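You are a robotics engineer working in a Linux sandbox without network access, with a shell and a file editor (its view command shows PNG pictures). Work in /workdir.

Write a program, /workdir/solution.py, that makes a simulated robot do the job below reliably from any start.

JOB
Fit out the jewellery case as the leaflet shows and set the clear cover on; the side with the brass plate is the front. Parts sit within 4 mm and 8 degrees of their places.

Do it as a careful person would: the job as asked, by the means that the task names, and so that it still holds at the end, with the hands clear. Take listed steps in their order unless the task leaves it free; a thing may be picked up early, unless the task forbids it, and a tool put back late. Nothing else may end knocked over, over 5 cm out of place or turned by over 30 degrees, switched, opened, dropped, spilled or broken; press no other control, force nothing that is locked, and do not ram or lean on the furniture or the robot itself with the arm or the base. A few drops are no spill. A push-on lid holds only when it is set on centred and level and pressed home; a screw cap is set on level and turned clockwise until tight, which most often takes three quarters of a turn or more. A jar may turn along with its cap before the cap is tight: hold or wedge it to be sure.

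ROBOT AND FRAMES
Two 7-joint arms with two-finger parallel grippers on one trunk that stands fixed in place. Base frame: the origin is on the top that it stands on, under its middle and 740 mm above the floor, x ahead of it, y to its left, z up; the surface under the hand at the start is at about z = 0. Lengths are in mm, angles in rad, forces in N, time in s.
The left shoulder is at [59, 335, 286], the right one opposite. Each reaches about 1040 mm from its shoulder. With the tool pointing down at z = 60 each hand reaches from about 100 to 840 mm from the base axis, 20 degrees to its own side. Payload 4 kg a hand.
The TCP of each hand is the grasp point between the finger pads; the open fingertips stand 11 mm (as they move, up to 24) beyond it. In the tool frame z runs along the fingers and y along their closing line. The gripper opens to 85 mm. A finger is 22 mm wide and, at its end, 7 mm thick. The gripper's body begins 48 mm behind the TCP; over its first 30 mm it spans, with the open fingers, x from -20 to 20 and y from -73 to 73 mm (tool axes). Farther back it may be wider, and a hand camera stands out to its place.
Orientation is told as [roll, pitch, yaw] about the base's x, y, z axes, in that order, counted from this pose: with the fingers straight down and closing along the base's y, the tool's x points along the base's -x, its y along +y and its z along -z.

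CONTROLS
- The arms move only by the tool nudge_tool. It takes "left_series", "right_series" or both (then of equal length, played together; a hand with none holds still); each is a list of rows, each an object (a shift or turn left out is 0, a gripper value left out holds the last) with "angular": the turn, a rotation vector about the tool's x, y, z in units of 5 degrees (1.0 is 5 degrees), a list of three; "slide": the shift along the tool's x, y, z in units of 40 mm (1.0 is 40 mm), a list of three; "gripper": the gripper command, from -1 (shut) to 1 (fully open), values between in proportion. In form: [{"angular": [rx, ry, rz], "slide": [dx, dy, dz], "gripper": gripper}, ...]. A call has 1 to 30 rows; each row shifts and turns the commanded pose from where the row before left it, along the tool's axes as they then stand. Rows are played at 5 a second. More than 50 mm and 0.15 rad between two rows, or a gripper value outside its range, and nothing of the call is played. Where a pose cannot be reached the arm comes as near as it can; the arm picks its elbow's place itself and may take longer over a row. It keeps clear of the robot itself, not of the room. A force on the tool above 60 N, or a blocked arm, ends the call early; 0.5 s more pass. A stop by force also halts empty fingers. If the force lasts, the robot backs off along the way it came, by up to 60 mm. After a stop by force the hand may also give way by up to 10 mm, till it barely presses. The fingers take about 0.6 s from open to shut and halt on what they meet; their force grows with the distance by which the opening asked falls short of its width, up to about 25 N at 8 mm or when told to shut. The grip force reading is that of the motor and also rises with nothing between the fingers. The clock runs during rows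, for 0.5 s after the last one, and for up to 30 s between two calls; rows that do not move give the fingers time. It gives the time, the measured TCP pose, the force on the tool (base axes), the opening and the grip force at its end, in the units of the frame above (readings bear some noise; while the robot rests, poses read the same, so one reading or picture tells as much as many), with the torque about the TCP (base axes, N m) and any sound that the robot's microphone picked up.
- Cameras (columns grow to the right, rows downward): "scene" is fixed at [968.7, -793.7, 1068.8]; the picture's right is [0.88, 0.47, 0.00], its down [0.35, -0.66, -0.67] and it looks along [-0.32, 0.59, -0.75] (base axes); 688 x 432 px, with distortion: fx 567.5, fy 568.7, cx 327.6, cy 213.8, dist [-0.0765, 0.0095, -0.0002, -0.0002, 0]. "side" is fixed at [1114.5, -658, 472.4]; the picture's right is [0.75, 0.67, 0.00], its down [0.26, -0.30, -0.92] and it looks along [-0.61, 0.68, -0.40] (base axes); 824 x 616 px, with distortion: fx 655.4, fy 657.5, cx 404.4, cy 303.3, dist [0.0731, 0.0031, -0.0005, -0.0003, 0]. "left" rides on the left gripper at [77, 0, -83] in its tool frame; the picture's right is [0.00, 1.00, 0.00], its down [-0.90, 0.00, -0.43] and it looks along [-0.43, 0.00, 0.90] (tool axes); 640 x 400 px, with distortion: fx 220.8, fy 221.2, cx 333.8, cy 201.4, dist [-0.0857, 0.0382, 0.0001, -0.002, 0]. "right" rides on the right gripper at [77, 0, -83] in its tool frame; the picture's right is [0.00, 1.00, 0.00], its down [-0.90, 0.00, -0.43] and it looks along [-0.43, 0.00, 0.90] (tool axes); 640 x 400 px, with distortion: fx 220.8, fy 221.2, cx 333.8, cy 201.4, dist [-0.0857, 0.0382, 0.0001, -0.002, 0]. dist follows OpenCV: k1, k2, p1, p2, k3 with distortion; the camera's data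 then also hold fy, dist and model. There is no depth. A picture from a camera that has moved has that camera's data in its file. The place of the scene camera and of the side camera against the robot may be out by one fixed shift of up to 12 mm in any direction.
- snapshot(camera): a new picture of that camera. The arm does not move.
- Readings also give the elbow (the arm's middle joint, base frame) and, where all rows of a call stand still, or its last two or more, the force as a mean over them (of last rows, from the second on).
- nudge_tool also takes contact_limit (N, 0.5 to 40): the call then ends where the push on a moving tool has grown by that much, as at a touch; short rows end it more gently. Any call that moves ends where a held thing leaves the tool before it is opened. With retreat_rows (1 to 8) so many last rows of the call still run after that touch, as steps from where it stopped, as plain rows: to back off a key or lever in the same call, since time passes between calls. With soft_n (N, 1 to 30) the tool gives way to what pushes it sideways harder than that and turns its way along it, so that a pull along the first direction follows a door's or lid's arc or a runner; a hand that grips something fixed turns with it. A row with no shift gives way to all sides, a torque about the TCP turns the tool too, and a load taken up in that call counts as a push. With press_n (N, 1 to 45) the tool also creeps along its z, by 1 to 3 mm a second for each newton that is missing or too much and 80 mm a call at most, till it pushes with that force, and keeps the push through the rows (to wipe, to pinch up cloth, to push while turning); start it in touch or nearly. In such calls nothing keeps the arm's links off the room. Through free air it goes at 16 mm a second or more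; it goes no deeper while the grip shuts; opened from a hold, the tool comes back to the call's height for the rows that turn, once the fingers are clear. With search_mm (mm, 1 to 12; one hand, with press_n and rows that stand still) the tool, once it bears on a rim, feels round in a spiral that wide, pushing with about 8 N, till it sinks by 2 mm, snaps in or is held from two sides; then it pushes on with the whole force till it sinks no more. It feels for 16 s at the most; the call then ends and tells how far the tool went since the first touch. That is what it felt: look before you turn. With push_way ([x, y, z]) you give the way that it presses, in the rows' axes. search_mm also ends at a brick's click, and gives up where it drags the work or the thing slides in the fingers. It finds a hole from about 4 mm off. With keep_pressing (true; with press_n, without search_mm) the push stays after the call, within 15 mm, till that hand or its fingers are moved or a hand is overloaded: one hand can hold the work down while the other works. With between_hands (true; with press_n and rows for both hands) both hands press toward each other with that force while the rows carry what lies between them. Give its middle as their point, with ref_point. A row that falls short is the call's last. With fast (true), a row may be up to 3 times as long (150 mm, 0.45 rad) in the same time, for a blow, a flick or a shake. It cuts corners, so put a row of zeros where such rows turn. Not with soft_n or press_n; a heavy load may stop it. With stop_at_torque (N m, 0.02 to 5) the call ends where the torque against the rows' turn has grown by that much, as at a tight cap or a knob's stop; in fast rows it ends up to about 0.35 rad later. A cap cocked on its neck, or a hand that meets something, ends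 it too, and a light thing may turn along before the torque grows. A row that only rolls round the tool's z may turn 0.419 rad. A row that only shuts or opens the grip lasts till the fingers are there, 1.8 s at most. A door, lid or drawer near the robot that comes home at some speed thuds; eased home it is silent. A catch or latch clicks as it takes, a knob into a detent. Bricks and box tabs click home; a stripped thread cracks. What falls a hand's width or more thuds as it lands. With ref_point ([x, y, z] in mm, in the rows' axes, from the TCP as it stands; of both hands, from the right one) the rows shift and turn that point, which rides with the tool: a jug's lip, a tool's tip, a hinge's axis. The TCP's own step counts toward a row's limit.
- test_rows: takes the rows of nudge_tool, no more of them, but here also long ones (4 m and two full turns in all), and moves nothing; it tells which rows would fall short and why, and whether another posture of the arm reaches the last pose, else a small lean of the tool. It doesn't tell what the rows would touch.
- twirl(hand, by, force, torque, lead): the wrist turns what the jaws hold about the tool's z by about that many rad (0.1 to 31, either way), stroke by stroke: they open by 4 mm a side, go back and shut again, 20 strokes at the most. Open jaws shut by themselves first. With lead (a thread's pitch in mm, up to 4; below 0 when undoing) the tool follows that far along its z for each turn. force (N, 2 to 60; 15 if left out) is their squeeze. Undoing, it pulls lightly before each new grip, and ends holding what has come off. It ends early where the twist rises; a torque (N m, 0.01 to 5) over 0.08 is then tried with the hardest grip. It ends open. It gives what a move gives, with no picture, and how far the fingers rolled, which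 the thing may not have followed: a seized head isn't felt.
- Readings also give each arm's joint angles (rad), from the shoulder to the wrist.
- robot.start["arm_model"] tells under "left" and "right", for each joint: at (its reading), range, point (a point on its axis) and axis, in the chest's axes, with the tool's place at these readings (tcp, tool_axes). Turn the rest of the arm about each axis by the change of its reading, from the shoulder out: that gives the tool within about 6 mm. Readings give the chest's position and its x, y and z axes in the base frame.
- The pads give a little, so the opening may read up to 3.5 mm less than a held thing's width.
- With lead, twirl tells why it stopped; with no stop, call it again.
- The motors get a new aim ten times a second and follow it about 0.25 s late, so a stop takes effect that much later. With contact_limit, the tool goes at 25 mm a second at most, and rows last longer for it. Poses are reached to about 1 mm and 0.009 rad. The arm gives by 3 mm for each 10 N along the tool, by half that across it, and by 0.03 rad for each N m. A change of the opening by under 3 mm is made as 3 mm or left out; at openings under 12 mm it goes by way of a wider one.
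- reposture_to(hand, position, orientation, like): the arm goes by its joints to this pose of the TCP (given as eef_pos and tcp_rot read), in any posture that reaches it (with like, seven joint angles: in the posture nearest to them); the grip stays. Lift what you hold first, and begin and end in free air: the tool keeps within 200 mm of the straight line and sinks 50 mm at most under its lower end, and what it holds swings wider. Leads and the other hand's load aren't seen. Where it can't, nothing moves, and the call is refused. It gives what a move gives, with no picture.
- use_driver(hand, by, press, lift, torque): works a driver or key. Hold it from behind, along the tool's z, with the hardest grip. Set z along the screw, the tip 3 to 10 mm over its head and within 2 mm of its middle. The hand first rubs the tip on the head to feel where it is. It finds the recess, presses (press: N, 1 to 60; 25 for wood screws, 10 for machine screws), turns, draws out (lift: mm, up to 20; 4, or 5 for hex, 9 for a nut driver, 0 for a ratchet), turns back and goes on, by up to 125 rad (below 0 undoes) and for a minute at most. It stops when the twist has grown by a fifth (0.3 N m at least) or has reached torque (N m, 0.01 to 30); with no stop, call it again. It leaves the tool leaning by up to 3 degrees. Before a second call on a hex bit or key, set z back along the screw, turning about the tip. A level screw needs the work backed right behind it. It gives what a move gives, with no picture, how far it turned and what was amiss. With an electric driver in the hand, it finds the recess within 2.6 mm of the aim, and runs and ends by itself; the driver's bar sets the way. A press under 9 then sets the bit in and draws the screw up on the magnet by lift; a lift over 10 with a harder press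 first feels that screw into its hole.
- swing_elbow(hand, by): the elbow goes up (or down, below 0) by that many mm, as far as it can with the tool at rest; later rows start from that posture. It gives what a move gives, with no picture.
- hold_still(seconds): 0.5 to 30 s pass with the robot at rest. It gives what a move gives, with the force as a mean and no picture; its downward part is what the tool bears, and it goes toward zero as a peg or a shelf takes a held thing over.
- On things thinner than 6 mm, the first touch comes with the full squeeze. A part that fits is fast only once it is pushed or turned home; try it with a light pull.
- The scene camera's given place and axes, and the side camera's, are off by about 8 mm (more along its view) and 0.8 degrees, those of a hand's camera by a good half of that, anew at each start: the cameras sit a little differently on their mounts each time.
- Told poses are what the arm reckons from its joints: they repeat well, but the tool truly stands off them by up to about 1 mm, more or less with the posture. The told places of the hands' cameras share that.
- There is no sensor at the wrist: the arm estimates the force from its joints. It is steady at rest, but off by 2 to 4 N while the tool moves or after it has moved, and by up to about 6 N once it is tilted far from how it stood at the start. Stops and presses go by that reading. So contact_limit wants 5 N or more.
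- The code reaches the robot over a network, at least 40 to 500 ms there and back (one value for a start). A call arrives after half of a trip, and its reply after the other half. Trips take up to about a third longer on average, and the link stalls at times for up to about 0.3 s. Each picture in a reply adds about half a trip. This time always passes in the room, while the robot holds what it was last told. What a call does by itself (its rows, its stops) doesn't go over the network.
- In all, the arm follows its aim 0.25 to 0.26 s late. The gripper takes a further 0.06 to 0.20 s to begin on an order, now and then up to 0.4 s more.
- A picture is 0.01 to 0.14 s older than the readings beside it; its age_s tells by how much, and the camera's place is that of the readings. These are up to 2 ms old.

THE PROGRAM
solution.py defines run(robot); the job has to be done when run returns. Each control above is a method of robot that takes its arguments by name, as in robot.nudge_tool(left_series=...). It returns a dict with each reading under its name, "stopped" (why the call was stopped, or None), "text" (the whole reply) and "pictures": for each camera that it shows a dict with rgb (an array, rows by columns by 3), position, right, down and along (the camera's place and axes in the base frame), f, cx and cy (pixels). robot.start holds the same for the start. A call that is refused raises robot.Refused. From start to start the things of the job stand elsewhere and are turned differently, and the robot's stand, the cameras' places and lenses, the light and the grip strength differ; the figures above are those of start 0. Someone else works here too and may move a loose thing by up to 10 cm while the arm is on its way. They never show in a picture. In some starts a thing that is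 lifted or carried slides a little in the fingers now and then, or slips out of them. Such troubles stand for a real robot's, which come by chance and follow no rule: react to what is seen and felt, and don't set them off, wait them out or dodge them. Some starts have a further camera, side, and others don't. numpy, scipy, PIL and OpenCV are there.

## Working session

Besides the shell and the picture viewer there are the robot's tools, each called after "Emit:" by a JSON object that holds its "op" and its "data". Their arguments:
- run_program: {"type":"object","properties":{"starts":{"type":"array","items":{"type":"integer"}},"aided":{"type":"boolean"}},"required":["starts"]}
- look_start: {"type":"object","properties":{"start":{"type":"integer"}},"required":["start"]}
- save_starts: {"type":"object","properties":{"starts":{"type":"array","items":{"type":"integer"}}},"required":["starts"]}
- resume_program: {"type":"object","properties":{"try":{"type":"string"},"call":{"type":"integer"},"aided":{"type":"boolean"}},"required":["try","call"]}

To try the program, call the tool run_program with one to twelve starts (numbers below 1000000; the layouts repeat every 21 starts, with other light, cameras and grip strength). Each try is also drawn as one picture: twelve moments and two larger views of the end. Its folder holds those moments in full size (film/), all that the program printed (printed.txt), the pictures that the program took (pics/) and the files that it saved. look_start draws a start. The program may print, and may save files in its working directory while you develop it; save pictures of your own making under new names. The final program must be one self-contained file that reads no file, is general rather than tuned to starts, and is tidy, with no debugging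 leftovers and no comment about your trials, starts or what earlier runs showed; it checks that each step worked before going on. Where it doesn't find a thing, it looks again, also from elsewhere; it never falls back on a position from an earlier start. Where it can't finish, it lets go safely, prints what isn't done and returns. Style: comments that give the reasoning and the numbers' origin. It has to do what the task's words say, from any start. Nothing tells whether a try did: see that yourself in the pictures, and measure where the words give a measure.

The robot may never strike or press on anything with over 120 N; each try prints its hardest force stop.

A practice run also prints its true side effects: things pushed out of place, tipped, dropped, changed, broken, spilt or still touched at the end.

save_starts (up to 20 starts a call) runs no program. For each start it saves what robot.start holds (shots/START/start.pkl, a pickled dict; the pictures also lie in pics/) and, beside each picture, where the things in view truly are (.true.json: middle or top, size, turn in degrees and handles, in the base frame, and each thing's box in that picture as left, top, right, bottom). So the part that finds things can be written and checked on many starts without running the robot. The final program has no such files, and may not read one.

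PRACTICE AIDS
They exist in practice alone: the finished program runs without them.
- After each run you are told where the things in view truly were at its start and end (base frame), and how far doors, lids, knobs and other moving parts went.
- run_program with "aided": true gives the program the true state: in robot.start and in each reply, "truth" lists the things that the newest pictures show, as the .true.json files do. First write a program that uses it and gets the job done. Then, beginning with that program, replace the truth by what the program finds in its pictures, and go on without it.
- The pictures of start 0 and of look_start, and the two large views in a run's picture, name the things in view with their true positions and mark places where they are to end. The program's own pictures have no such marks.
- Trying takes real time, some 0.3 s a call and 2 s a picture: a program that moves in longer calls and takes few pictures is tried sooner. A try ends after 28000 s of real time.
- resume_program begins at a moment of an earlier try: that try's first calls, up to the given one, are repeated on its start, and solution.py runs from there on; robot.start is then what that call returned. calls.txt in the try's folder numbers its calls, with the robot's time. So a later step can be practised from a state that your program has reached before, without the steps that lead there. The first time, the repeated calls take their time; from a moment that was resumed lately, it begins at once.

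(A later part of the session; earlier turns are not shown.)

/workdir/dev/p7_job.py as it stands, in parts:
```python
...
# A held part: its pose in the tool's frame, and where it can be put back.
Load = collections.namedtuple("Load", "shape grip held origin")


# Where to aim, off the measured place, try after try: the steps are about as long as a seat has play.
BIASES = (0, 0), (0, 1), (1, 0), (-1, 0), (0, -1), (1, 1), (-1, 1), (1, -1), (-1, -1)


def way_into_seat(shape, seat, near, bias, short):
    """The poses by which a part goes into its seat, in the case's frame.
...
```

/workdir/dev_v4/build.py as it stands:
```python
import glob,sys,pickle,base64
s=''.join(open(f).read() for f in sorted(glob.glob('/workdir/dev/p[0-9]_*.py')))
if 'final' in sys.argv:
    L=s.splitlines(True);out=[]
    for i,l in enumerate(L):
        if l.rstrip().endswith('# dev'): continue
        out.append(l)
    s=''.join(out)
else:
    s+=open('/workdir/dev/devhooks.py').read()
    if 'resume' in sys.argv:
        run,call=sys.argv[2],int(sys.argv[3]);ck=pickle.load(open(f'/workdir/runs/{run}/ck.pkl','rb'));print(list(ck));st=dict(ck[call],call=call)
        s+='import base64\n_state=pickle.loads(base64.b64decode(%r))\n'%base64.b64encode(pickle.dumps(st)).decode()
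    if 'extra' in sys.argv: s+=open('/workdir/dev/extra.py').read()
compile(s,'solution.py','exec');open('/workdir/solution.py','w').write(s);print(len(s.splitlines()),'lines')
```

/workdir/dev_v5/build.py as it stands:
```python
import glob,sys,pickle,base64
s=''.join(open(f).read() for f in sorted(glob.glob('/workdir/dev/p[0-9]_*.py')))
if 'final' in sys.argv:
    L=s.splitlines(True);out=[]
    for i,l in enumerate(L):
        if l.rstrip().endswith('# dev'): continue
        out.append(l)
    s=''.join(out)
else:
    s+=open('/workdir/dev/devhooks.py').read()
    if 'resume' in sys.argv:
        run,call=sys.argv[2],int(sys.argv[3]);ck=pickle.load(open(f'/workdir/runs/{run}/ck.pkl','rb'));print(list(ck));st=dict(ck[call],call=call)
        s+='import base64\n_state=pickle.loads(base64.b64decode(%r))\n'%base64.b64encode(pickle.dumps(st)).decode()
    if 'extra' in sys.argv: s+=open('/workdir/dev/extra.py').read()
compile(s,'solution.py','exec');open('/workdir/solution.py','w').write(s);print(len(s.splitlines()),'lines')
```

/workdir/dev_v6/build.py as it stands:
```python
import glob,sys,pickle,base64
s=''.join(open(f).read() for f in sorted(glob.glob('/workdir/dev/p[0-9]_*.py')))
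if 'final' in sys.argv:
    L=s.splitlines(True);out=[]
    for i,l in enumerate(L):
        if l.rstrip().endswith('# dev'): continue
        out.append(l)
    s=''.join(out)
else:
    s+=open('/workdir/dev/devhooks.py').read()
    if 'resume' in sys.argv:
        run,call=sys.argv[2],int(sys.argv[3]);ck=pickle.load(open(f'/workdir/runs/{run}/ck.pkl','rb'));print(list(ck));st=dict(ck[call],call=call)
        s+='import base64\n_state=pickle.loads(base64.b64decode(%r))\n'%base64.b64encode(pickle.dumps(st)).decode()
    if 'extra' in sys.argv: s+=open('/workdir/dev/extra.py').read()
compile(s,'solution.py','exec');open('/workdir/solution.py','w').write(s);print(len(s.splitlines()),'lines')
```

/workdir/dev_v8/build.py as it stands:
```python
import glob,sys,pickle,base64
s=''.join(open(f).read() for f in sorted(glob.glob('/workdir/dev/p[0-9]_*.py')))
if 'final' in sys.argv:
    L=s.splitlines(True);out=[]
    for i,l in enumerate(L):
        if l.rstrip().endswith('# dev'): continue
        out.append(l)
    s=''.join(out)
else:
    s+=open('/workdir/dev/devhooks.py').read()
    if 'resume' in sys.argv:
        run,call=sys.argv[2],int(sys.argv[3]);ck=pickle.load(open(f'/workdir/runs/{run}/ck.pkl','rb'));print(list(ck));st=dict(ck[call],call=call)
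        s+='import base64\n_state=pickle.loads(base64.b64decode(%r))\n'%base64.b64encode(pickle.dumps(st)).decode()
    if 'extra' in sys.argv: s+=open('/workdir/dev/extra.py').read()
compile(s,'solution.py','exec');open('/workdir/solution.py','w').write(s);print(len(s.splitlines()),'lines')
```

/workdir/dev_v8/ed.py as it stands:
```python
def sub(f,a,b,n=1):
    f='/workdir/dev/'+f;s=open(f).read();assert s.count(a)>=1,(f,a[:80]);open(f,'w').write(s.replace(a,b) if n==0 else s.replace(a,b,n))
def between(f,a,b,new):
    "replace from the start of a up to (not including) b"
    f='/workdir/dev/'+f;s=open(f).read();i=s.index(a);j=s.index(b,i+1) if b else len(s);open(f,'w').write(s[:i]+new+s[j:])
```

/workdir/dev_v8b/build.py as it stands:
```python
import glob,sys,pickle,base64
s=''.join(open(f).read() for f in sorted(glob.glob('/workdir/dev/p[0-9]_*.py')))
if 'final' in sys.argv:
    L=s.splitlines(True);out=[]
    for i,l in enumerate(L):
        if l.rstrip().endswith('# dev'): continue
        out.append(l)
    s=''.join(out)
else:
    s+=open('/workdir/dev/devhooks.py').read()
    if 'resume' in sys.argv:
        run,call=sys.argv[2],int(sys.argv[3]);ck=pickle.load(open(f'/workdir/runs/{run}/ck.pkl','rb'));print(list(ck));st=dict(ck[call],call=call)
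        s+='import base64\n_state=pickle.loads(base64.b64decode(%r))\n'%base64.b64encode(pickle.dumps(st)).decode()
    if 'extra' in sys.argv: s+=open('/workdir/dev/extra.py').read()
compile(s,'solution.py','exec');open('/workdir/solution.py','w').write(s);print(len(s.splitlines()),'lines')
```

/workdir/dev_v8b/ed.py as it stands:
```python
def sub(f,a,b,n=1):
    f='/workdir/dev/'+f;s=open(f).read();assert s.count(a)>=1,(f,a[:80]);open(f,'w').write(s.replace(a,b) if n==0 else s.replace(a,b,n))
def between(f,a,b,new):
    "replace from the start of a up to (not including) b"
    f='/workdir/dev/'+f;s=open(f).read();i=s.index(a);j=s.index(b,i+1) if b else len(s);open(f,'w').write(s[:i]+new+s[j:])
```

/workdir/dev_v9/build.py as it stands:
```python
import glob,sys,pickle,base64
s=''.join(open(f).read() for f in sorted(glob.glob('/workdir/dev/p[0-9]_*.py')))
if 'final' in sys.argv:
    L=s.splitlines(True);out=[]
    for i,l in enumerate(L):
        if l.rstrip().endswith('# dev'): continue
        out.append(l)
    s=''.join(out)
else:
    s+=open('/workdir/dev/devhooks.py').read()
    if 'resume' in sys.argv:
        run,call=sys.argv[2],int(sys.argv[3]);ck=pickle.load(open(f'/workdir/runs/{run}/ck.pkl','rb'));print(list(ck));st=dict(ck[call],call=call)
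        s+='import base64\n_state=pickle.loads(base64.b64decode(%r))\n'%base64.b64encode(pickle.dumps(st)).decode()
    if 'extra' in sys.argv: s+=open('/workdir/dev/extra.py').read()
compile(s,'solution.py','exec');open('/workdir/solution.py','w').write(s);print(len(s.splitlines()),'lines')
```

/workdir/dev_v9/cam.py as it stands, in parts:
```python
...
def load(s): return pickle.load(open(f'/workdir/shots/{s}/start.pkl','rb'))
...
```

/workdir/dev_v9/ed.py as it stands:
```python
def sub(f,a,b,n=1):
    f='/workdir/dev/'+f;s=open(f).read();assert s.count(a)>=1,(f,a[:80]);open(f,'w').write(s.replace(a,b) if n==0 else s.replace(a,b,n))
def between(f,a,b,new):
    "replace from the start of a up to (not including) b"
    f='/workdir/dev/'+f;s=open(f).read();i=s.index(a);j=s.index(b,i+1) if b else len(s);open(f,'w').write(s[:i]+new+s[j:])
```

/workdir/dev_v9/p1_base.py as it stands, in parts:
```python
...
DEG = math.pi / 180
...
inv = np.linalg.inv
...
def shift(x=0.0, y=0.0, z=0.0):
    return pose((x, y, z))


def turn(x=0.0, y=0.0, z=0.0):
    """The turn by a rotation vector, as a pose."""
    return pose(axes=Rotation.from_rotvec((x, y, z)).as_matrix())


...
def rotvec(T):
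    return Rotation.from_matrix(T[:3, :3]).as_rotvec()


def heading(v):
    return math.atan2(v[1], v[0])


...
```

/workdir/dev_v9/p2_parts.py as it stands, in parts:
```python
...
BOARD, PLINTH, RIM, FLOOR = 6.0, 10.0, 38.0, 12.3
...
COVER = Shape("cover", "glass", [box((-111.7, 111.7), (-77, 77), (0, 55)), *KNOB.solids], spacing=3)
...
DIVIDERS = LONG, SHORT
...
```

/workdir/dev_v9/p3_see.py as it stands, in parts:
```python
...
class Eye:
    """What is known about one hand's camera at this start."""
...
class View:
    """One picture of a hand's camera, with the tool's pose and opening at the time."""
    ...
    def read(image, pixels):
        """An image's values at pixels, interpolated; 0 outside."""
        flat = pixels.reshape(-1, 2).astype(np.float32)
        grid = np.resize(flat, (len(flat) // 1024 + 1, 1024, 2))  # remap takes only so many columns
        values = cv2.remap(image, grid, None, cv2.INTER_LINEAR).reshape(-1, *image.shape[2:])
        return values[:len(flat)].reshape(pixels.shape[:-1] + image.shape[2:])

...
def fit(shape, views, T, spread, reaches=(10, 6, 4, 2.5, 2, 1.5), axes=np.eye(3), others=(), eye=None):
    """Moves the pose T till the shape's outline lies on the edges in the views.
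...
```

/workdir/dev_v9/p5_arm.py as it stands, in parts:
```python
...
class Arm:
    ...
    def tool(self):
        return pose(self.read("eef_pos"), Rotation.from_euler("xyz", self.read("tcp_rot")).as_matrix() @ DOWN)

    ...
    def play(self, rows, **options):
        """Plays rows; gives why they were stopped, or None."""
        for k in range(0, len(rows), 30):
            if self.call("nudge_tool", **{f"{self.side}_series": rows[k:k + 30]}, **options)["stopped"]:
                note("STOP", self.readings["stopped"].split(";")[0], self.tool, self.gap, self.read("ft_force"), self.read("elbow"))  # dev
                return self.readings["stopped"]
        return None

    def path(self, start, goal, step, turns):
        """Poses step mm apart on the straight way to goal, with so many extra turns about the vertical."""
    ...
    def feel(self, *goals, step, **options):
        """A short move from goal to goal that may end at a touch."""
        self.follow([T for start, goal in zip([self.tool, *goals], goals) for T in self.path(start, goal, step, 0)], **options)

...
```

```bash
cd /workdir/dev; cat > t92.py <<'P'
from dv import *
import re
D=[]
for f in sorted(glob.glob('/workdir/runs/02[7-9]*/log.txt')+glob.glob('/workdir/runs/030*/log.txt')):
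    r=f.split('/')[-2];L=open(f).read().splitlines();cur='';jobs=[];inhand=None
    for i,l in enumerate(L):
        if '====' in l: cur=l
        if 'cover' in cur and ' in hand ' in l: inhand=int(L[i+1].split()[-1])
        if 'cover' in cur and ' miss ' in l: jobs.append((inhand,int(L[i-1].split()[-1])))
    if not jobs or not os.path.exists(f'/workdir/runs/{r}/data.pkl'): continue
    d=pickle.load(open(f'/workdir/runs/{r}/data.pkl','rb'))
    def V(k):
        p=d['pics'][k];e=Eye();e.table=np.zeros(3);e.fix=p['fix'];e.doubt=1.5
        t=[t for t in p['truth'] or [] if t['name']=='case cover']
        return View(p,e,p['tool'],p['gap']),(t[0] if t else None)
    for a,b in jobs:
        va,ta=V(a);vb,tb=V(b)
        if not ta or not tb: continue
        T0=shift(*ta['centre'][:2],6)@turn(z=ta['yaw']*DEG)
        T0,s0=fit(COVER,[va],T0,(0.0005,0.0005,0.03,1,2,0.02),(4,3,2,1.5,1.5),va.tool[:3,:3])
        T=vb.tool@inv(va.tool)@T0
        D.append((r,d['pics'][b],T,(tb['yaw']-heading(T[:,0])/DEG+90)%180-90,s0))
pickle.dump(D,open('/tmp/cov.pkl','wb'))
P
python3 t92.py; cat > t93.py <<'P'
from dv import *
D=pickle.load(open('/tmp/cov.pkl','rb'))
t0=time.time()
for r,p,T,tr,s0 in D:
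    e=Eye();e.table=np.zeros(3);e.fix=p['fix'];e.doubt=1.5;v=View(p,e,p['tool'],p['gap'])
    R=[]
    for y in np.arange(-9,9.1,1.5):
        T2,sup=fit(COVER,[v],T@turn(z=y*DEG),(0.0005,0.0005,0.03,.1,.02,0.02),(3,2,1.5),v.tool[:3,:3])
        R.append((sup,rotvec(inv(T)@T2)[2]/DEG))
    s,y=max(R);o=max([a for a,b in R if abs(b-y)>2],default=0)
    print(r,'s0 %.2f true %.1f got %.1f sup %.2f other %.2f zero %.2f'%(s0,tr,y,s,o,R[6][0]),'BAD' if abs(y-tr)>1.2 else '')
print(time.time()-t0)
P
python3 t93.py
```

```text
027_start25 s0 0.59 true 0.4 got -0.1 sup 0.68 other 0.65 zero 0.68 
027_start25 s0 0.59 true 0.4 got -0.0 sup 0.77 other 0.58 zero 0.77 
027_start31 s0 0.37 true -1.7 got -3.0 sup 0.66 other 0.50 zero 0.50 BAD
027_start31 s0 0.37 true -1.2 got -3.1 sup 0.61 other 0.54 zero 0.54 BAD
027_start35 s0 0.76 true -0.4 got 0.3 sup 0.75 other 0.53 zero 0.75 
027_start35 s0 0.76 true -0.4 got -0.0 sup 0.83 other 0.47 zero 0.83 
027_start35 s0 0.74 true -0.6 got -0.1 sup 0.77 other 0.56 zero 0.77 
027_start35 s0 0.74 true -0.1 got -0.1 sup 0.73 other 0.48 zero 0.73 
027_start36 s0 0.51 true 0.7 got 0.2 sup 0.55 other 0.53 zero 0.55 
027_start36 s0 0.51 true 0.7 got 1.6 sup 0.59 other 0.52 zero 0.58 
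028_start29 s0 0.60 true 0.0 got -0.1 sup 0.75 other 0.45 zero 0.75 
028_start29 s0 0.60 true 0.2 got -0.0 sup 0.80 other 0.44 zero 0.80 
028_start32 s0 0.78 true 0.0 got 0.1 sup 0.61 other 0.43 zero 0.61 
028_start32 s0 0.78 true 0.0 got 0.1 sup 0.64 other 0.52 zero 0.64 
028_start34 s0 0.76 true 0.2 got -0.4 sup 0.58 other 0.42 zero 0.58 
028_start34 s0 0.76 true 0.2 got -0.3 sup 0.56 other 0.40 zero 0.56 
028_start37 s0 0.79 true 0.0 got 0.1 sup 0.73 other 0.52 zero 0.73 
028_start37 s0 0.79 true -0.1 got -1.0 sup 0.65 other 0.52 zero 0.64 
028_start39 s0 0.73 true -0.6 got 0.0 sup 0.72 other 0.43 zero 0.72 
028_start39 s0 0.73 true 0.4 got 0.0 sup 0.77 other 0.45 zero 0.77 
028_start63 s0 0.80 true -0.4 got -0.1 sup 0.81 other 0.53 zero 0.81 
028_start63 s0 0.80 true -0.4 got -0.2 sup 0.73 other 0.56 zero 0.73 
028_start64 s0 0.70 true 0.5 got 3.0 sup 0.50 other 0.36 zero 0.31 BAD
028_start64 s0 0.70 true 0.5 got 1.8 sup 0.43 other 0.36 zero 0.40 BAD
029_start105 s0 0.70 true -0.1 got -0.2 sup 0.72 other 0.54 zero 0.72 
029_start105 s0 0.70 true -0.1 got -0.2 sup 0.81 other 0.55 zero 0.81 
029_start106 s0 0.52 true 0.3 got 1.2 sup 0.57 other 0.56 zero 0.54 
029_start106 s0 0.52 true 0.3 got 1.3 sup 0.63 other 0.51 zero 0.55 
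029_start107 s0 0.79 true -0.8 got -0.3 sup 0.65 other 0.59 zero 0.65 
029_start107 s0 0.79 true -0.8 got -0.2 sup 0.62 other 0.56 zero 0.62 
029_start108 s0 0.68 true 0.1 got 0.1 sup 0.65 other 0.47 zero 0.65 
029_start108 s0 0.68 true 0.1 got 0.0 sup 0.67 other 0.43 zero 0.67 
029_start109 s0 0.83 true 5.8 got 5.8 sup 0.42 other 0.36 zero 0.22 
029_start109 s0 0.83 true 5.8 got 3.3 sup 0.41 other 0.40 zero 0.33 BAD
029_start109 s0 0.62 true -0.3 got 0.0 sup 0.63 other 0.44 zero 0.63 
029_start109 s0 0.62 true -0.2 got 0.1 sup 0.55 other 0.41 zero 0.55 
029_start110 s0 0.72 true 0.8 got 1.4 sup 0.60 other 0.49 zero 0.53 
029_start110 s0 0.72 true 0.8 got -0.2 sup 0.60 other 0.49 zero 0.60 
029_start111 s0 0.74 true -0.2 got -0.0 sup 0.75 other 0.50 zero 0.75 
029_start111 s0 0.74 true -0.1 got 0.1 sup 0.77 other 0.48 zero 0.77 
029_start112 s0 0.69 true 0.2 got 0.1 sup 0.53 other 0.36 zero 0.53 
029_start112 s0 0.69 true 0.2 got 0.1 sup 0.52 other 0.35 zero 0.52 
029_start113 s0 0.84 true -0.0 got -0.2 sup 0.65 other 0.41 zero 0.65 
029_start113 s0 0.84 true -0.5 got -0.5 sup 0.70 other 0.45 zero 0.69 
029_start115 s0 0.84 true 0.0 got -0.5 sup 0.74 other 0.47 zero 0.74 
029_start115 s0 0.84 true -0.1 got -0.2 sup 0.81 other 0.49 zero 0.81 
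030_start114 s0 0.56 true -1.0 got -1.2 sup 0.70 other 0.47 zero 0.62 
030_start114 s0 0.56 true -0.9 got -0.0 sup 0.70 other 0.41 zero 0.70 
030_start116 s0 0.92 true -0.2 got 0.1 sup 0.66 other 0.43 zero 0.66 
030_start116 s0 0.92 true 0.3 got 0.1 sup 0.58 other 0.46 zero 0.58 
030_start117 s0 0.64 true 0.4 got 0.0 sup 0.64 other 0.46 zero 0.64 
030_start117 s0 0.64 true 0.5 got -1.6 sup 0.49 other 0.46 zero 0.48 BAD
030_start118 s0 0.75 true 0.3 got 0.9 sup 0.67 other 0.48 zero 0.67 
030_start118 s0 0.75 true 0.3 got 0.1 sup 0.63 other 0.43 zero 0.63 
030_start119 s0 0.68 true 0.2 got -0.9 sup 0.55 other 0.45 zero 0.53 
030_start119 s0 0.68 true 0.2 got 0.1 sup 0.57 other 0.44 zero 0.57 
030_start120 s0 0.61 true -0.3 got -0.9 sup 0.60 other 0.50 zero 0.46 
030_start120 s0 0.61 true 0.1 got -0.9 sup 0.64 other 0.50 zero 0.57 
030_start121 s0 0.78 true -0.5 got 0.3 sup 0.58 other 0.55 zero 0.58 
030_start121 s0 0.78 true -0.5 got -1.4 sup 0.55 other 0.52 zero 0.54 
030_start122 s0 0.86 true 0.5 got 0.1 sup 0.63 other 0.44 zero 0.63 
030_start122 s0 0.86 true 0.5 got 0.1 sup 0.57 other 0.40 zero 0.57 
030_start123 s0 0.72 true -1.6 got -1.7 sup 0.41 other 0.33 zero 0.34 
030_start123 s0 0.72 true -1.7 got -1.6 sup 0.38 other 0.27 zero 0.25 
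030_start123 s0 0.90 true -0.6 got -0.1 sup 0.62 other 0.48 zero 0.62 
030_start123 s0 0.90 true 0.2 got -0.2 sup 0.62 other 0.50 zero 0.62 
030_start124 s0 0.79 true -0.4 got 0.0 sup 0.66 other 0.37 zero 0.66 
030_start124 s0 0.79 true -0.4 got -0.0 sup 0.62 other 0.37 zero 0.62 
030_start125 s0 0.86 true -0.5 got -0.1 sup 0.73 other 0.41 zero 0.73 
030_start125 s0 0.86 true 0.0 got 0.0 sup 0.68 other 0.47 zero 0.68 
8.234933376312256
```

```bash
cd /workdir; cat > dev/t94.py <<'P'
import glob,re,collections
C=collections.Counter()
for f in sorted(glob.glob('/workdir/runs/02*/log.txt')+glob.glob('/workdir/runs/030*/log.txt')):
    cur='';L=open(f).read().splitlines();seq=[]
    for i,l in enumerate(L):
        if 'inserted' in l: seq.append(l.split('short by ')[1].split()[0])
        if 'miss' in l: miss=l.split('>')[-1]
        if ('====' in l or 'TROUBLE' in l or l.endswith(' end')) and seq:
            if 'cover' in cur:
                C[len(seq)]+=1
                if len(seq)>1: print(f.split('/')[-2],seq,miss)
            seq=[]
        if '====' in l: cur=l
print(C)
P
python3 dev/t94.py; grep -n "near = \|BIASES\|bias" dev/p7_job.py
```

```text
024_start12 ['26.72', '28.12', '26.32', '26.22', '28.12', '26.12', '26.32', '26.12', '26.32']  ERR(-0 1 1|-8 tilt 0/0)
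024_start61 ['26.96', '23.66', '26.16', '0.76']  ERR(0 1 1|2 tilt 0/0)
027_start35 ['25.73', '25.63', '25.83', '25.93', '25.43', '25.73', '26.03', '25.63', '25.83']  ERR(0 1 0|3 tilt 0/0)
029_start109 ['25.79', '26.09', '25.79', '25.79', '25.79', '25.59', '28.19', '25.69', '25.69']  ERR(-1 1 1|-6 tilt 0/0)
030_start123 ['28.54', '27.74', '28.54', '28.64', '25.24', '27.64', '27.54', '27.64', '27.24']  ERR(-1 -1 2|2 tilt 0/1)
030_start123 ['28.00', '25.10', '26.10', '23.90', '1.70']  ERR(-1 -1 0|-0 tilt 0/0)
Counter({1: 50, 9: 4, 4: 1, 5: 1})
15:BIASES = (0, 0), (0, 1), (1, 0), (-1, 0), (0, -1), (1, 1), (-1, 1), (1, -1), (-1, -1)
18:def way_into_seat(shape, seat, near, bias, short):
33:        return [seat @ shift(near * x + 1.2 * bias[0], y, rim + low) @ corner
38:        steps, bias = ((3, rim + 8), (3, short + 4), (-2, short + 4), (-1.8, short - 7)), (bias[0], 0)
39:    aside = np.multiply(bias, 2.5 if shape is COVER else 1.2)
77:            near = points[norm(points - thing.middle, axis=1) < thing.shape.radius + margin]
517:            near = skin[np.argsort(norm((skin - ahead)[:, :2], axis=1))[:20]]
579:        for bias in [BIASES[self.setbacks]] if shape in DIVIDERS else BIASES:
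580:            way = way_into_seat(shape, seat, np.sign(held[0, 0]), bias, short)
582:            note("  inserted, short by", arm.tool[2, 3] - home - short, short, bias, arm.read("ft_force"), arm.gap)  # dev
667:        near = nearest_views(views, there.middle, 2)
```

```bash
cd /workdir/dev; python3 - <<'P'
from ed import *
f='p7_job.py'
sub(f,'''Load = collections.namedtuple("Load", "shape grip held origin")


# Where to aim, off the measured place, try after try: the steps are about as long as a seat has play.
BIASES = (0, 0), (0, 1), (1, 0), (-1, 0), (0, -1), (1, 1), (-1, 1), (1, -1), (-1, -1)
''','''Load = collections.namedtuple("Load", "shape grip held origin")

# Where to aim, off the measured pose (x, y, turn), try after try: the steps are about as long as a seat has play.
BIASES = [(1.2 * x, 1.2 * y, 0) for x, y in ((0, 0), (0, 1), (1, 0), (-1, 0), (0, -1), (1, 1), (-1, 1), (1, -1), (-1, -1))]
# The cover can turn about its round knob, and its edges are too faint against the full case to show that.
# It has 2.5 mm of play a side, which is 1.4 degrees either way.
COVER_BIASES = [(0, 0, k * DEG) for k in (0, 2, -2, 4, -4, 6, -6)] + [(2 * x, 2 * y, 0) for x, y, _ in BIASES[1:5]]
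''')
sub(f,'shift(near * x + 1.2 * bias[0], y, rim + low)','shift(near * x + bias[0], y, rim + low)')
sub(f,'''(-1.8, short - 7)), (bias[0], 0)
    aside = np.multiply(bias, 2.5 if shape is COVER else 1.2)
    return [shift(aside[0], aside[1] + y, z) @ seat for y, z in steps]
''','''(-1.8, short - 7)), (bias[0], 0, 0)
    elif shape is COVER:  # it is turned above the cushions, which stand 11 mm over the rim
        steps = (0, rim + 15), (0, -7)
    return [shift(bias[0], bias[1] + y, z) @ seat @ turn(z=bias[2]) for y, z in steps]
''')
sub(f,'''        for bias in [BIASES[self.setbacks]] if shape in DIVIDERS else BIASES:
            way = way_into_seat(shape, seat, np.sign(held[0, 0]), bias, short)
''','''        for bias in [BIASES[self.setbacks]] if shape in DIVIDERS else COVER_BIASES if shape is COVER else BIASES:
            way = way_into_seat(shape, seat, np.sign(held[0, 0]), bias, short)
''')
P
sed -n 570,597p p7_job.py
```

```text
        raise Trouble(f"the {shape.name} could not be brought over its place")

    def insert(self, arm, seat):
        """Puts the held part into its seat, a pose in the case's frame, and lets go.

        One that meets a rim is lifted and tried a little to the side. A divider turns in the fingers
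        at that, so it is put back first, which squares it again.
        """
        shape, short = arm.load.shape, arm.load.grip.short
        top = max([RIM] + [Thing(*entry).top for entry in self.seated if shape is not ROLL])
        held = self.line_up(arm, seat, top + 8 - apply(seat, shape.corners)[:, 2].min())
        over, home = arm.tool[2, 3], (self.case.T @ seat @ inv(held))[2, 3]
        for bias in [BIASES[self.setbacks]] if shape in DIVIDERS else COVER_BIASES if shape is COVER else BIASES:
            way = way_into_seat(shape, seat, np.sign(held[0, 0]), bias, short)
            arm.feel(*(self.case.T @ T @ inv(held) for T in way), step=2, contact_limit=12 if shape is LONG else 8)
            note("  inserted, short by", arm.tool[2, 3] - home - short, short, bias, arm.read("ft_force"), arm.gap)  # dev
            if shape is SHORT and 4 < arm.tool[2, 3] - home < 14:  # it bears on the other half of the joint, 12 mm up
                arm.play([{}] * 5, press_n=9, search_mm=2, push_way=(-arm.tool[2, :3]).tolist())
                arm.feel(shift(z=2) @ arm.tool, step=2)  # 9 N bend the arm by nearly 3 mm
                note("  searched, short by", arm.tool[2, 3] - home - short, short, arm.read("ft_force"))  # dev
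            # This low, its cell guides a part the rest of the way; a divider with an end on the rim stays 8 mm up.
            if arm.tool[2, 3] - home < (4 if shape in DIVIDERS else max(9, short + 4)):
                return self.let_go(arm)
            arm.go(arm.at_height(arm.tool, max(home + RIM - FLOOR + 8, arm.tool[2, 3] + 3)), step=4)
        show([arm.look()], [(shape, self.case.T @ seat), (CASE, self.case.T)], [])  # dev
        arm.go(arm.at_height(arm.tool, over + 12), step=8)
        raise Trouble(f"the {shape.name} did not go in")
```

```bash
cd /workdir/dev; python3 - <<'P'
from ed import *
f='p7_job.py'
sub(f,'''            way = way_into_seat(shape, seat, np.sign(held[0, 0]), bias, short)
            arm.feel(*(self.case.T @ T @ inv(held) for T in way), step=2,''','''            way = [self.case.T @ T @ inv(held) for T in way_into_seat(shape, seat, np.sign(held[0, 0]), bias, short)]
            arm.feel(*way, step=2,''')
sub(f,"max(home + RIM - FLOOR + 8, arm.tool[2, 3] + 3)","max(way[0][2, 3], arm.tool[2, 3] + 3)")
sub(f,"One that meets a rim is lifted and tried a little to the side. A divider turns in the fingers\n        at that, so","One that meets a rim is lifted and tried a little aside or turned. A divider turns in the fingers\n        at that, so")
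P
cd /workdir; python3 dev/build.py resume 029_start109 735; grep -n "==== 11" runs/030_start123/log.txt runs/027_start35/log.txt runs/024_start12/log.txt
```

```text
[69, 110, 148, 183, 217, 255, 291, 325, 387, 417, 450, 488, 526, 605, 656, 735, 813]
1883 lines
runs/030_start123/log.txt:438:520 1191s ==== 11 cover
runs/030_start123/log.txt:466:568 1286s ==== 11 cover
runs/030_start123/log.txt:519:647 1469s ==== 11 cover
runs/027_start35/log.txt:801:1078 2998s ==== 11 cover
runs/027_start35/log.txt:822:1128 3078s ==== 11 cover
runs/027_start35/log.txt:834:1159 3131s ==== 11 cover
runs/027_start35/log.txt:880:1237 3316s ==== 11 cover
runs/024_start12/log.txt:519:769 1910s ==== 11 cover
runs/024_start12/log.txt:569:860 2130s ==== 11 cover
```

Emit:
{"op": "resume_program", "data": {"try": "029_start109", "call": 735, "aided": true}}

```text
start 109: the program ran to its end; ended at 1368 s after 53 calls; force stops 0; side effects: none; picture: runs/032_start109/film.png
truly, at the start (base frame, mm): jewellery case middle [474.0, -10.0, 19.0], turned -87.0 degrees; long divider middle [345.0, 265.0, 18.0], turned 90.0 degrees; short divider middle [495.0, 180.0, 18.0], turned 180.0 degrees; short divider middle [495.0, 230.0, 18.0], turned 180.0 degrees; short divider middle [495.0, 280.0, 18.0], turned 180.0 degrees; ring roll middle [589.0, -402.0, 25.0], turned 63.0 degrees; ring roll middle [606.0, -317.0, 24.0], turned 131.0 degrees; ring roll middle [560.0, -254.0, 25.0], turned 90.0 degrees; ring roll middle [586.0, -181.0, 25.0], turned -32.0 degrees; watch pillow middle [552.0, 331.0, 25.0], turned 138.0 degrees; watch pillow middle [450.0, 350.0, 25.0], turned 90.0 degrees; ring cone middle [495.0, -285.0, 30.0], turned 180.0 degrees; case cover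 middle [382.0, -285.0, 47.0], turned 90.0 degrees; divider rack middle [450.0, 265.0, 8.0], turned 90.0 degrees; cover board middle [450.0, -285.0, 3.0], turned 90.0 degrees; case leaflet middle [169.0, 0.0, 133.0], turned 89.0 degrees
truly, at the end (base frame, mm): jewellery case middle [475.0, -5.0, 19.0], turned -87.0 degrees; long divider middle [475.0, -5.0, 24.0], turned 93.0 degrees; short divider middle [478.0, -56.0, 24.0], turned -177.0 degrees; short divider middle [472.0, 46.0, 24.0], turned -177.0 degrees; short divider middle [475.0, -5.0, 24.0], turned -176.0 degrees; ring roll middle [456.0, 20.0, 31.0], turned 93.0 degrees; ring roll middle [462.0, -82.0, 31.0], turned 93.0 degrees; ring roll middle [424.0, 19.0, 31.0], turned 93.0 degrees; ring roll middle [431.0, -83.0, 31.0], turned -85.0 degrees; watch pillow middle [502.0, 73.0, 31.0], turned 94.0 degrees; watch pillow middle [511.0, -27.0, 31.0], turned 94.0 degrees; ring cone middle [437.0, 70.0, 36.0], turned -86.0 degrees; case cover middle [476.0, -4.0, 53.0], turned 93.0 degrees; purple t-shirt middle [275.0, -544.0, 40.0], its own corners (two of the hem, then the upper outer ends) [[279.0, -464.0, 6.0], [298.0, -539.0, 5.0], [177.0, -560.0, 5.0], [348.0, -484.0, 7.0]], the middle of its top edge [223.0, -634.0, 5.0], 17% lying open; blue jeans middle [269.0, 514.0, 40.0], its own corners (two of the hem, then the upper outer ends) [[400.0, 538.0, 45.0], [294.0, 614.0, 29.0], [190.0, 614.0, 6.0], [243.0, 516.0, 10.0]], the middle of its top edge [185.0, 529.0, 5.0], 22% lying open; returns basket middle [265.0, -535.0, 43.0], turned 180.0 degrees
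The case is fitted out and covered.
```

```bash
cd /workdir; grep -v "pic s" runs/032_start109/log.txt | cut -c1-170; python3 dev/build.py resume 030_start123 520
```

```text
735 1291s ==== 11 cover
735 1291s   plan 10.18 
746 1308s inspect cover <381.4 -285.0 5.8|0.0 -0.1 90.0> 0.92 was <382.1 -283.7 5.2|0.1 0.1 90.0> ERR(-1 -0 -0|-0 tilt 0/0)
746 1308s   turned <381.4 -285.0 5.8|-0.0 -0.1 90.0> 0.93 ERR(-1 -0 -0|-0 tilt 0/0)
746 1308s   plan 10.19 
750 1317s gripped cover 22.10 42.0 <381.1 -285.0 91.7|-179.8 0.2 -0.3> [ 0.2 -1.8  0.1]
751 1319s   in hand 0.72 moved <-0.0 -0.4 -0.0|0.0 -0.0 0.2> ERR(-0 0 -0|0 tilt 0/0)
756 1329s   case 0.73 <-0.1 0.3 0.5|-0.0 0.1 -0.0> ERR(-0 1 0|0 tilt 0/0)
756 1329s   miss <0.6 1.5 10.5|0.1 0.2 0.1> ERR(-1 1 2|-6 tilt 0/0)
758 1332s   case 0.70 <0.2 -0.2 -0.5|-0.0 -0.0 -0.0> ERR(-0 1 0|0 tilt 0/0)
758 1332s   miss <0.1 -0.1 -0.2|0.0 0.1 0.1> ERR(-1 1 2|-6 tilt 0/0)
759 1339s STOP stopped in row 17 (right hand): the force on the tool changed by as much as was asked <474.5 -4.7 125.4|180.0 0.2 2.9> 21.80 [-1.8 -0.1 -2.7] [ 334.9 -238.
759 1339s   inserted, short by 26.99 0.00 [0 0 0.00] [-1.8 -0.1 -2.7] 21.80
761 1345s STOP stopped in row 10 (right hand): the force on the tool changed by as much as was asked <474.6 -4.2 128.9|179.6 0.4 4.4> 21.80 [ 0.   0.8 -2.2] [ 335.  -238.
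761 1345s   inserted, short by 30.49 0.00 [0 0 0.03] [ 0.   0.8 -2.2] 21.80
763 1352s STOP stopped in row 14 (right hand): the force on the tool changed by as much as was asked <474.3 -4.0 125.5|-179.9 0.2 1.1> 21.80 [-0.8 -0.8 -3.6] [ 333.  -236
763 1352s   inserted, short by 27.09 0.00 [0 0 -0.03] [-0.8 -0.8 -3.6] 21.80
765 1358s STOP stopped in row 12 (right hand): the force on the tool changed by as much as was asked <474.7 -4.5 131.4|180.0 0.4 6.5> 21.80 [-2.3  0.5 -2.3] [ 333.2 -239.
765 1358s   inserted, short by 32.99 0.00 [0 0 0.07] [-2.3  0.5 -2.3] 21.80
767 1365s STOP stopped in row 17 (right hand): the force on the tool changed by as much as was asked <475.7 -4.4 124.7|-179.9 0.3 -1.2> 21.80 [-1.2  0.3 -1.7] [ 331.  -23
767 1365s   inserted, short by 26.29 0.00 [0 0 -0.07] [-1.2  0.3 -1.7] 21.80
769 1372s STOP stopped in row 15 (right hand): the force on the tool changed by as much as was asked <474.3 -5.1 133.9|-179.9 0.2 8.4> 21.80 [-0.5 -1.4 -2. ] [ 331.1 -239
769 1372s   inserted, short by 35.49 0.00 [0 0 0.10] [-0.5 -1.4 -2. ] 21.80
772 1384s STOP stopped in row 4 (right hand): the force on the tool changed by as much as was asked <474.5 -4.1 99.5|-179.8 -0.2 -3.0> 21.80 [-1.4  0.1 -3.7] [ 334.  -223
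772 1384s   inserted, short by 1.09 0.00 [0 0 -0.10] [-1.4  0.1 -3.7] 21.80
785 1403s   case 0.69 <0.2 -0.3 -0.1|-0.0 -0.1 0.1> ERR(-1 1 -0|0 tilt 0/0)
785 1403s   check 0.84 <1.2 -1.2 -0.4|0.1 0.0 0.1> ERR(-0 1 -0|0 tilt 0/0)
788 1409s end
[69, 110, 148, 196, 230, 264, 303, 338, 374, 409, 445, 483, 520, 568, 647]
1883 lines
```

Emit:
{"op": "resume_program", "data": {"try": "030_start123", "call": 520, "aided": true}}

```text
start 123: the program ran to its end; ended at 866 s after 92 calls; force stops 0; side effects: none; picture: runs/033_start123/film.png
truly, at the start (base frame, mm): jewellery case middle [472.0, -50.0, 19.0], turned 89.0 degrees; long divider middle [345.0, 215.0, 18.0], turned 90.0 degrees; short divider middle [495.0, 130.0, 18.0], turned 180.0 degrees; short divider middle [495.0, 180.0, 18.0], turned 180.0 degrees; short divider middle [495.0, 230.0, 18.0], turned 180.0 degrees; ring roll middle [587.0, -421.0, 25.0], turned 90.0 degrees; ring roll middle [525.0, -324.0, 25.0], turned 62.0 degrees; ring roll middle [586.0, -297.0, 25.0], turned 90.0 degrees; ring roll middle [541.0, -224.0, 25.0], turned -135.0 degrees; watch pillow middle [550.0, 300.0, 25.0], turned 90.0 degrees; watch pillow middle [402.0, 284.0, 25.0], turned -138.0 degrees; ring cone middle [527.0, -394.0, 30.0], turned 1.0 degrees; case cover middle [408.0, -329.0, 47.0], turned 90.0 degrees; divider rack middle [450.0, 215.0, 8.0], turned 90.0 degrees; cover board middle [476.0, -329.0, 3.0], turned 90.0 degrees; case leaflet middle [167.0, 13.0, 133.0], turned 89.0 degrees
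truly, at the end (base frame, mm): jewellery case middle [472.0, -57.0, 19.0], turned 90.0 degrees; long divider middle [472.0, -57.0, 24.0], turned 89.0 degrees; short divider middle [472.0, -6.0, 24.0], turned 180.0 degrees; short divider middle [471.0, -108.0, 24.0], turned 180.0 degrees; short divider middle [472.0, -57.0, 24.0], turned 180.0 degrees; ring roll middle [489.0, -82.0, 31.0], turned 90.0 degrees; ring roll middle [522.0, 20.0, 31.0], turned 90.0 degrees; ring roll middle [521.0, -82.0, 31.0], turned 90.0 degrees; ring roll middle [491.0, 20.0, 31.0], turned -91.0 degrees; watch pillow middle [436.0, -133.0, 31.0], turned 90.0 degrees; watch pillow middle [439.0, -32.0, 31.0], turned -90.0 degrees; ring cone middle [504.0, -133.0, 36.0], turned 89.0 degrees; case cover middle [471.0, -58.0, 53.0], turned 89.0 degrees; purple t-shirt middle [275.0, -594.0, 40.0], its own corners (two of the hem, then the upper outer ends) [[279.0, -514.0, 6.0], [298.0, -589.0, 5.0], [177.0, -610.0, 5.0], [348.0, -533.0, 7.0]], the middle of its top edge [223.0, -684.0, 5.0], 17% lying open; blue jeans middle [269.0, 465.0, 40.0], its own corners (two of the hem, then the upper outer ends) [[400.0, 488.0, 45.0], [294.0, 564.0, 29.0], [190.0, 564.0, 6.0], [243.0, 466.0, 10.0]], the middle of its top edge [185.0, 479.0, 5.0], 22% lying open; returns basket middle [265.0, -585.0, 43.0], turned 180.0 degrees
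the right arm was stopped in row 3 (right hand): the held thing left the tool
The case is fitted out and covered.
```

```bash
cd /workdir; grep -v "pic s\| try " runs/033_start123/log.txt | cut -c1-170
```

```text
520 878s ==== 11 cover
520 878s   plan 10.18 
532 911s inspect cover <407.4 -330.1 6.0|0.0 0.0 90.4> 0.94 was <407.5 -328.2 5.2|0.0 0.1 90.3> ERR(-1 -1 -0|0 tilt 0/0)
532 911s   turned <407.4 -330.1 6.0|0.0 0.0 90.4> 0.94 ERR(-1 -1 -0|0 tilt 0/0)
532 911s   plan 10.18 
536 921s gripped cover 22.00 24.7 <406.8 -329.6 92.0|180.0 0.0 0.6> [ 2.6 -0.4 -3. ]
537 923s   in hand 0.90 moved <-0.1 0.1 0.0|-0.0 0.0 0.0> ERR(-1 -1 -0|0 tilt 0/0)
538 926s STOP stopped in row 3 (right hand): the held thing left the tool <406.3 -328.5 187.9|180.0 -0.4 0.7> 0.00 [-0.5 -1.2  0.8] [ 163.2 -394.1  689. ]
538 926s TROUBLE the right arm was stopped in row 3 (right hand): the held thing left the tool 
568 981s   find case [0.87 0.87 0.24 0.11 0.03] <-0.5 2.0 -0.3|-0.2 0.2 0.1> ERR(-1 -0 -0|-0 tilt 0/0)
568 982s boards [<449.1 215.6 -0.0|0.0 -0.0 0.0> <476.5 -329.0 0.0|0.0 0.0 0.4>] baskets [<265.0 -586.8 -0.0|0.0 -0.0 -0.0> <265.6 464.4 -0.0|-0.0 -0.0 0.0>]
568 985s found cover <408.8 -328.9 5.2|0.1 0.1 90.1> ERR(-1 1 -1|0 tilt 0/0)
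568 985s ==== 11 cover
568 985s   plan 10.17 
579 1006s inspect cover <408.8 -330.3 5.8|0.1 0.1 90.2> 0.95 was <408.8 -328.9 5.2|0.1 0.1 90.1> ERR(-1 -0 -0|0 tilt 0/0)
579 1006s   turned <408.8 -330.3 5.8|0.1 0.1 90.2> 0.95 ERR(-1 -0 -0|0 tilt 0/0)
579 1006s   plan 10.16 
583 1013s gripped cover 22.00 24.8 <408.8 -330.5 91.6|179.8 0.2 -0.1> [0.8 0.1 0.8]
584 1014s   in hand 0.69 moved <0.3 -0.1 -0.0|0.0 -0.0 0.2> ERR(-1 -0 -0|0 tilt 0/0)
589 1022s   case 0.80 <-0.2 -0.3 0.1|0.0 -0.0 -0.0> ERR(-1 -1 -0|-0 tilt 0/0)
589 1022s   miss <-0.3 0.9 11.5|0.2 0.0 -0.1> ERR(-1 0 2|-2 tilt 0/0)
591 1026s   case 0.80 <0.1 -0.0 0.1|-0.0 0.0 -0.1> ERR(-1 -0 0|-0 tilt 0/0)
591 1026s   miss <0.2 -0.2 0.3|0.2 -0.0 -0.1> ERR(-1 -0 2|-2 tilt 0/0)
592 1032s STOP stopped in row 17 (right hand): the force on the tool changed by as much as was asked <470.8 -58.3 125.9|179.9 0.4 -1.1> 22.00 [-2.3  1.  -1.4] [ 325.  -27
592 1032s   inserted, short by 27.59 0.00 [0 0 0.00] [-2.3  1.  -1.4] 22.00
594 1038s STOP stopped in row 13 (right hand): the force on the tool changed by as much as was asked <471.2 -57.5 126.0|179.8 -0.1 1.2> 22.00 [ 0.5 -0.7 -3. ] [ 323.8 -27
594 1038s   inserted, short by 27.69 0.00 [0 0 0.03] [ 0.5 -0.7 -3. ] 22.00
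596 1049s STOP stopped in row 27 (right hand): the force on the tool changed by as much as was asked <470.6 -58.1 100.1|179.8 0.0 -3.0> 22.00 [ 0.1 -0.5 -1.9] [ 330.8 -26
596 1049s   inserted, short by 1.79 0.00 [0 0 -0.03] [ 0.1 -0.5 -1.9] 22.00
609 1066s   case 0.72 <0.1 -0.1 -0.4|0.1 0.0 0.1> ERR(-1 -0 -0|-0 tilt 0/0)
609 1066s   check 0.85 <-0.7 0.1 -0.1|0.0 0.0 -0.2> ERR(-0 -0 -0|0 tilt 0/0)
612 1073s end
```

```bash
cd /workdir; python3 dev/build.py final; python3 dev/lint.py; cp -r dev dev_v11; cp solution.py dev_v11/final_v11.py
```

```text
1778 lines
unused def run
go unused local {'attempt'}
hand_over unused local {'attempt'}
line_up unused local {'attempt'}
withdraw unused local {'attempt'}
unused global _
135 13
```

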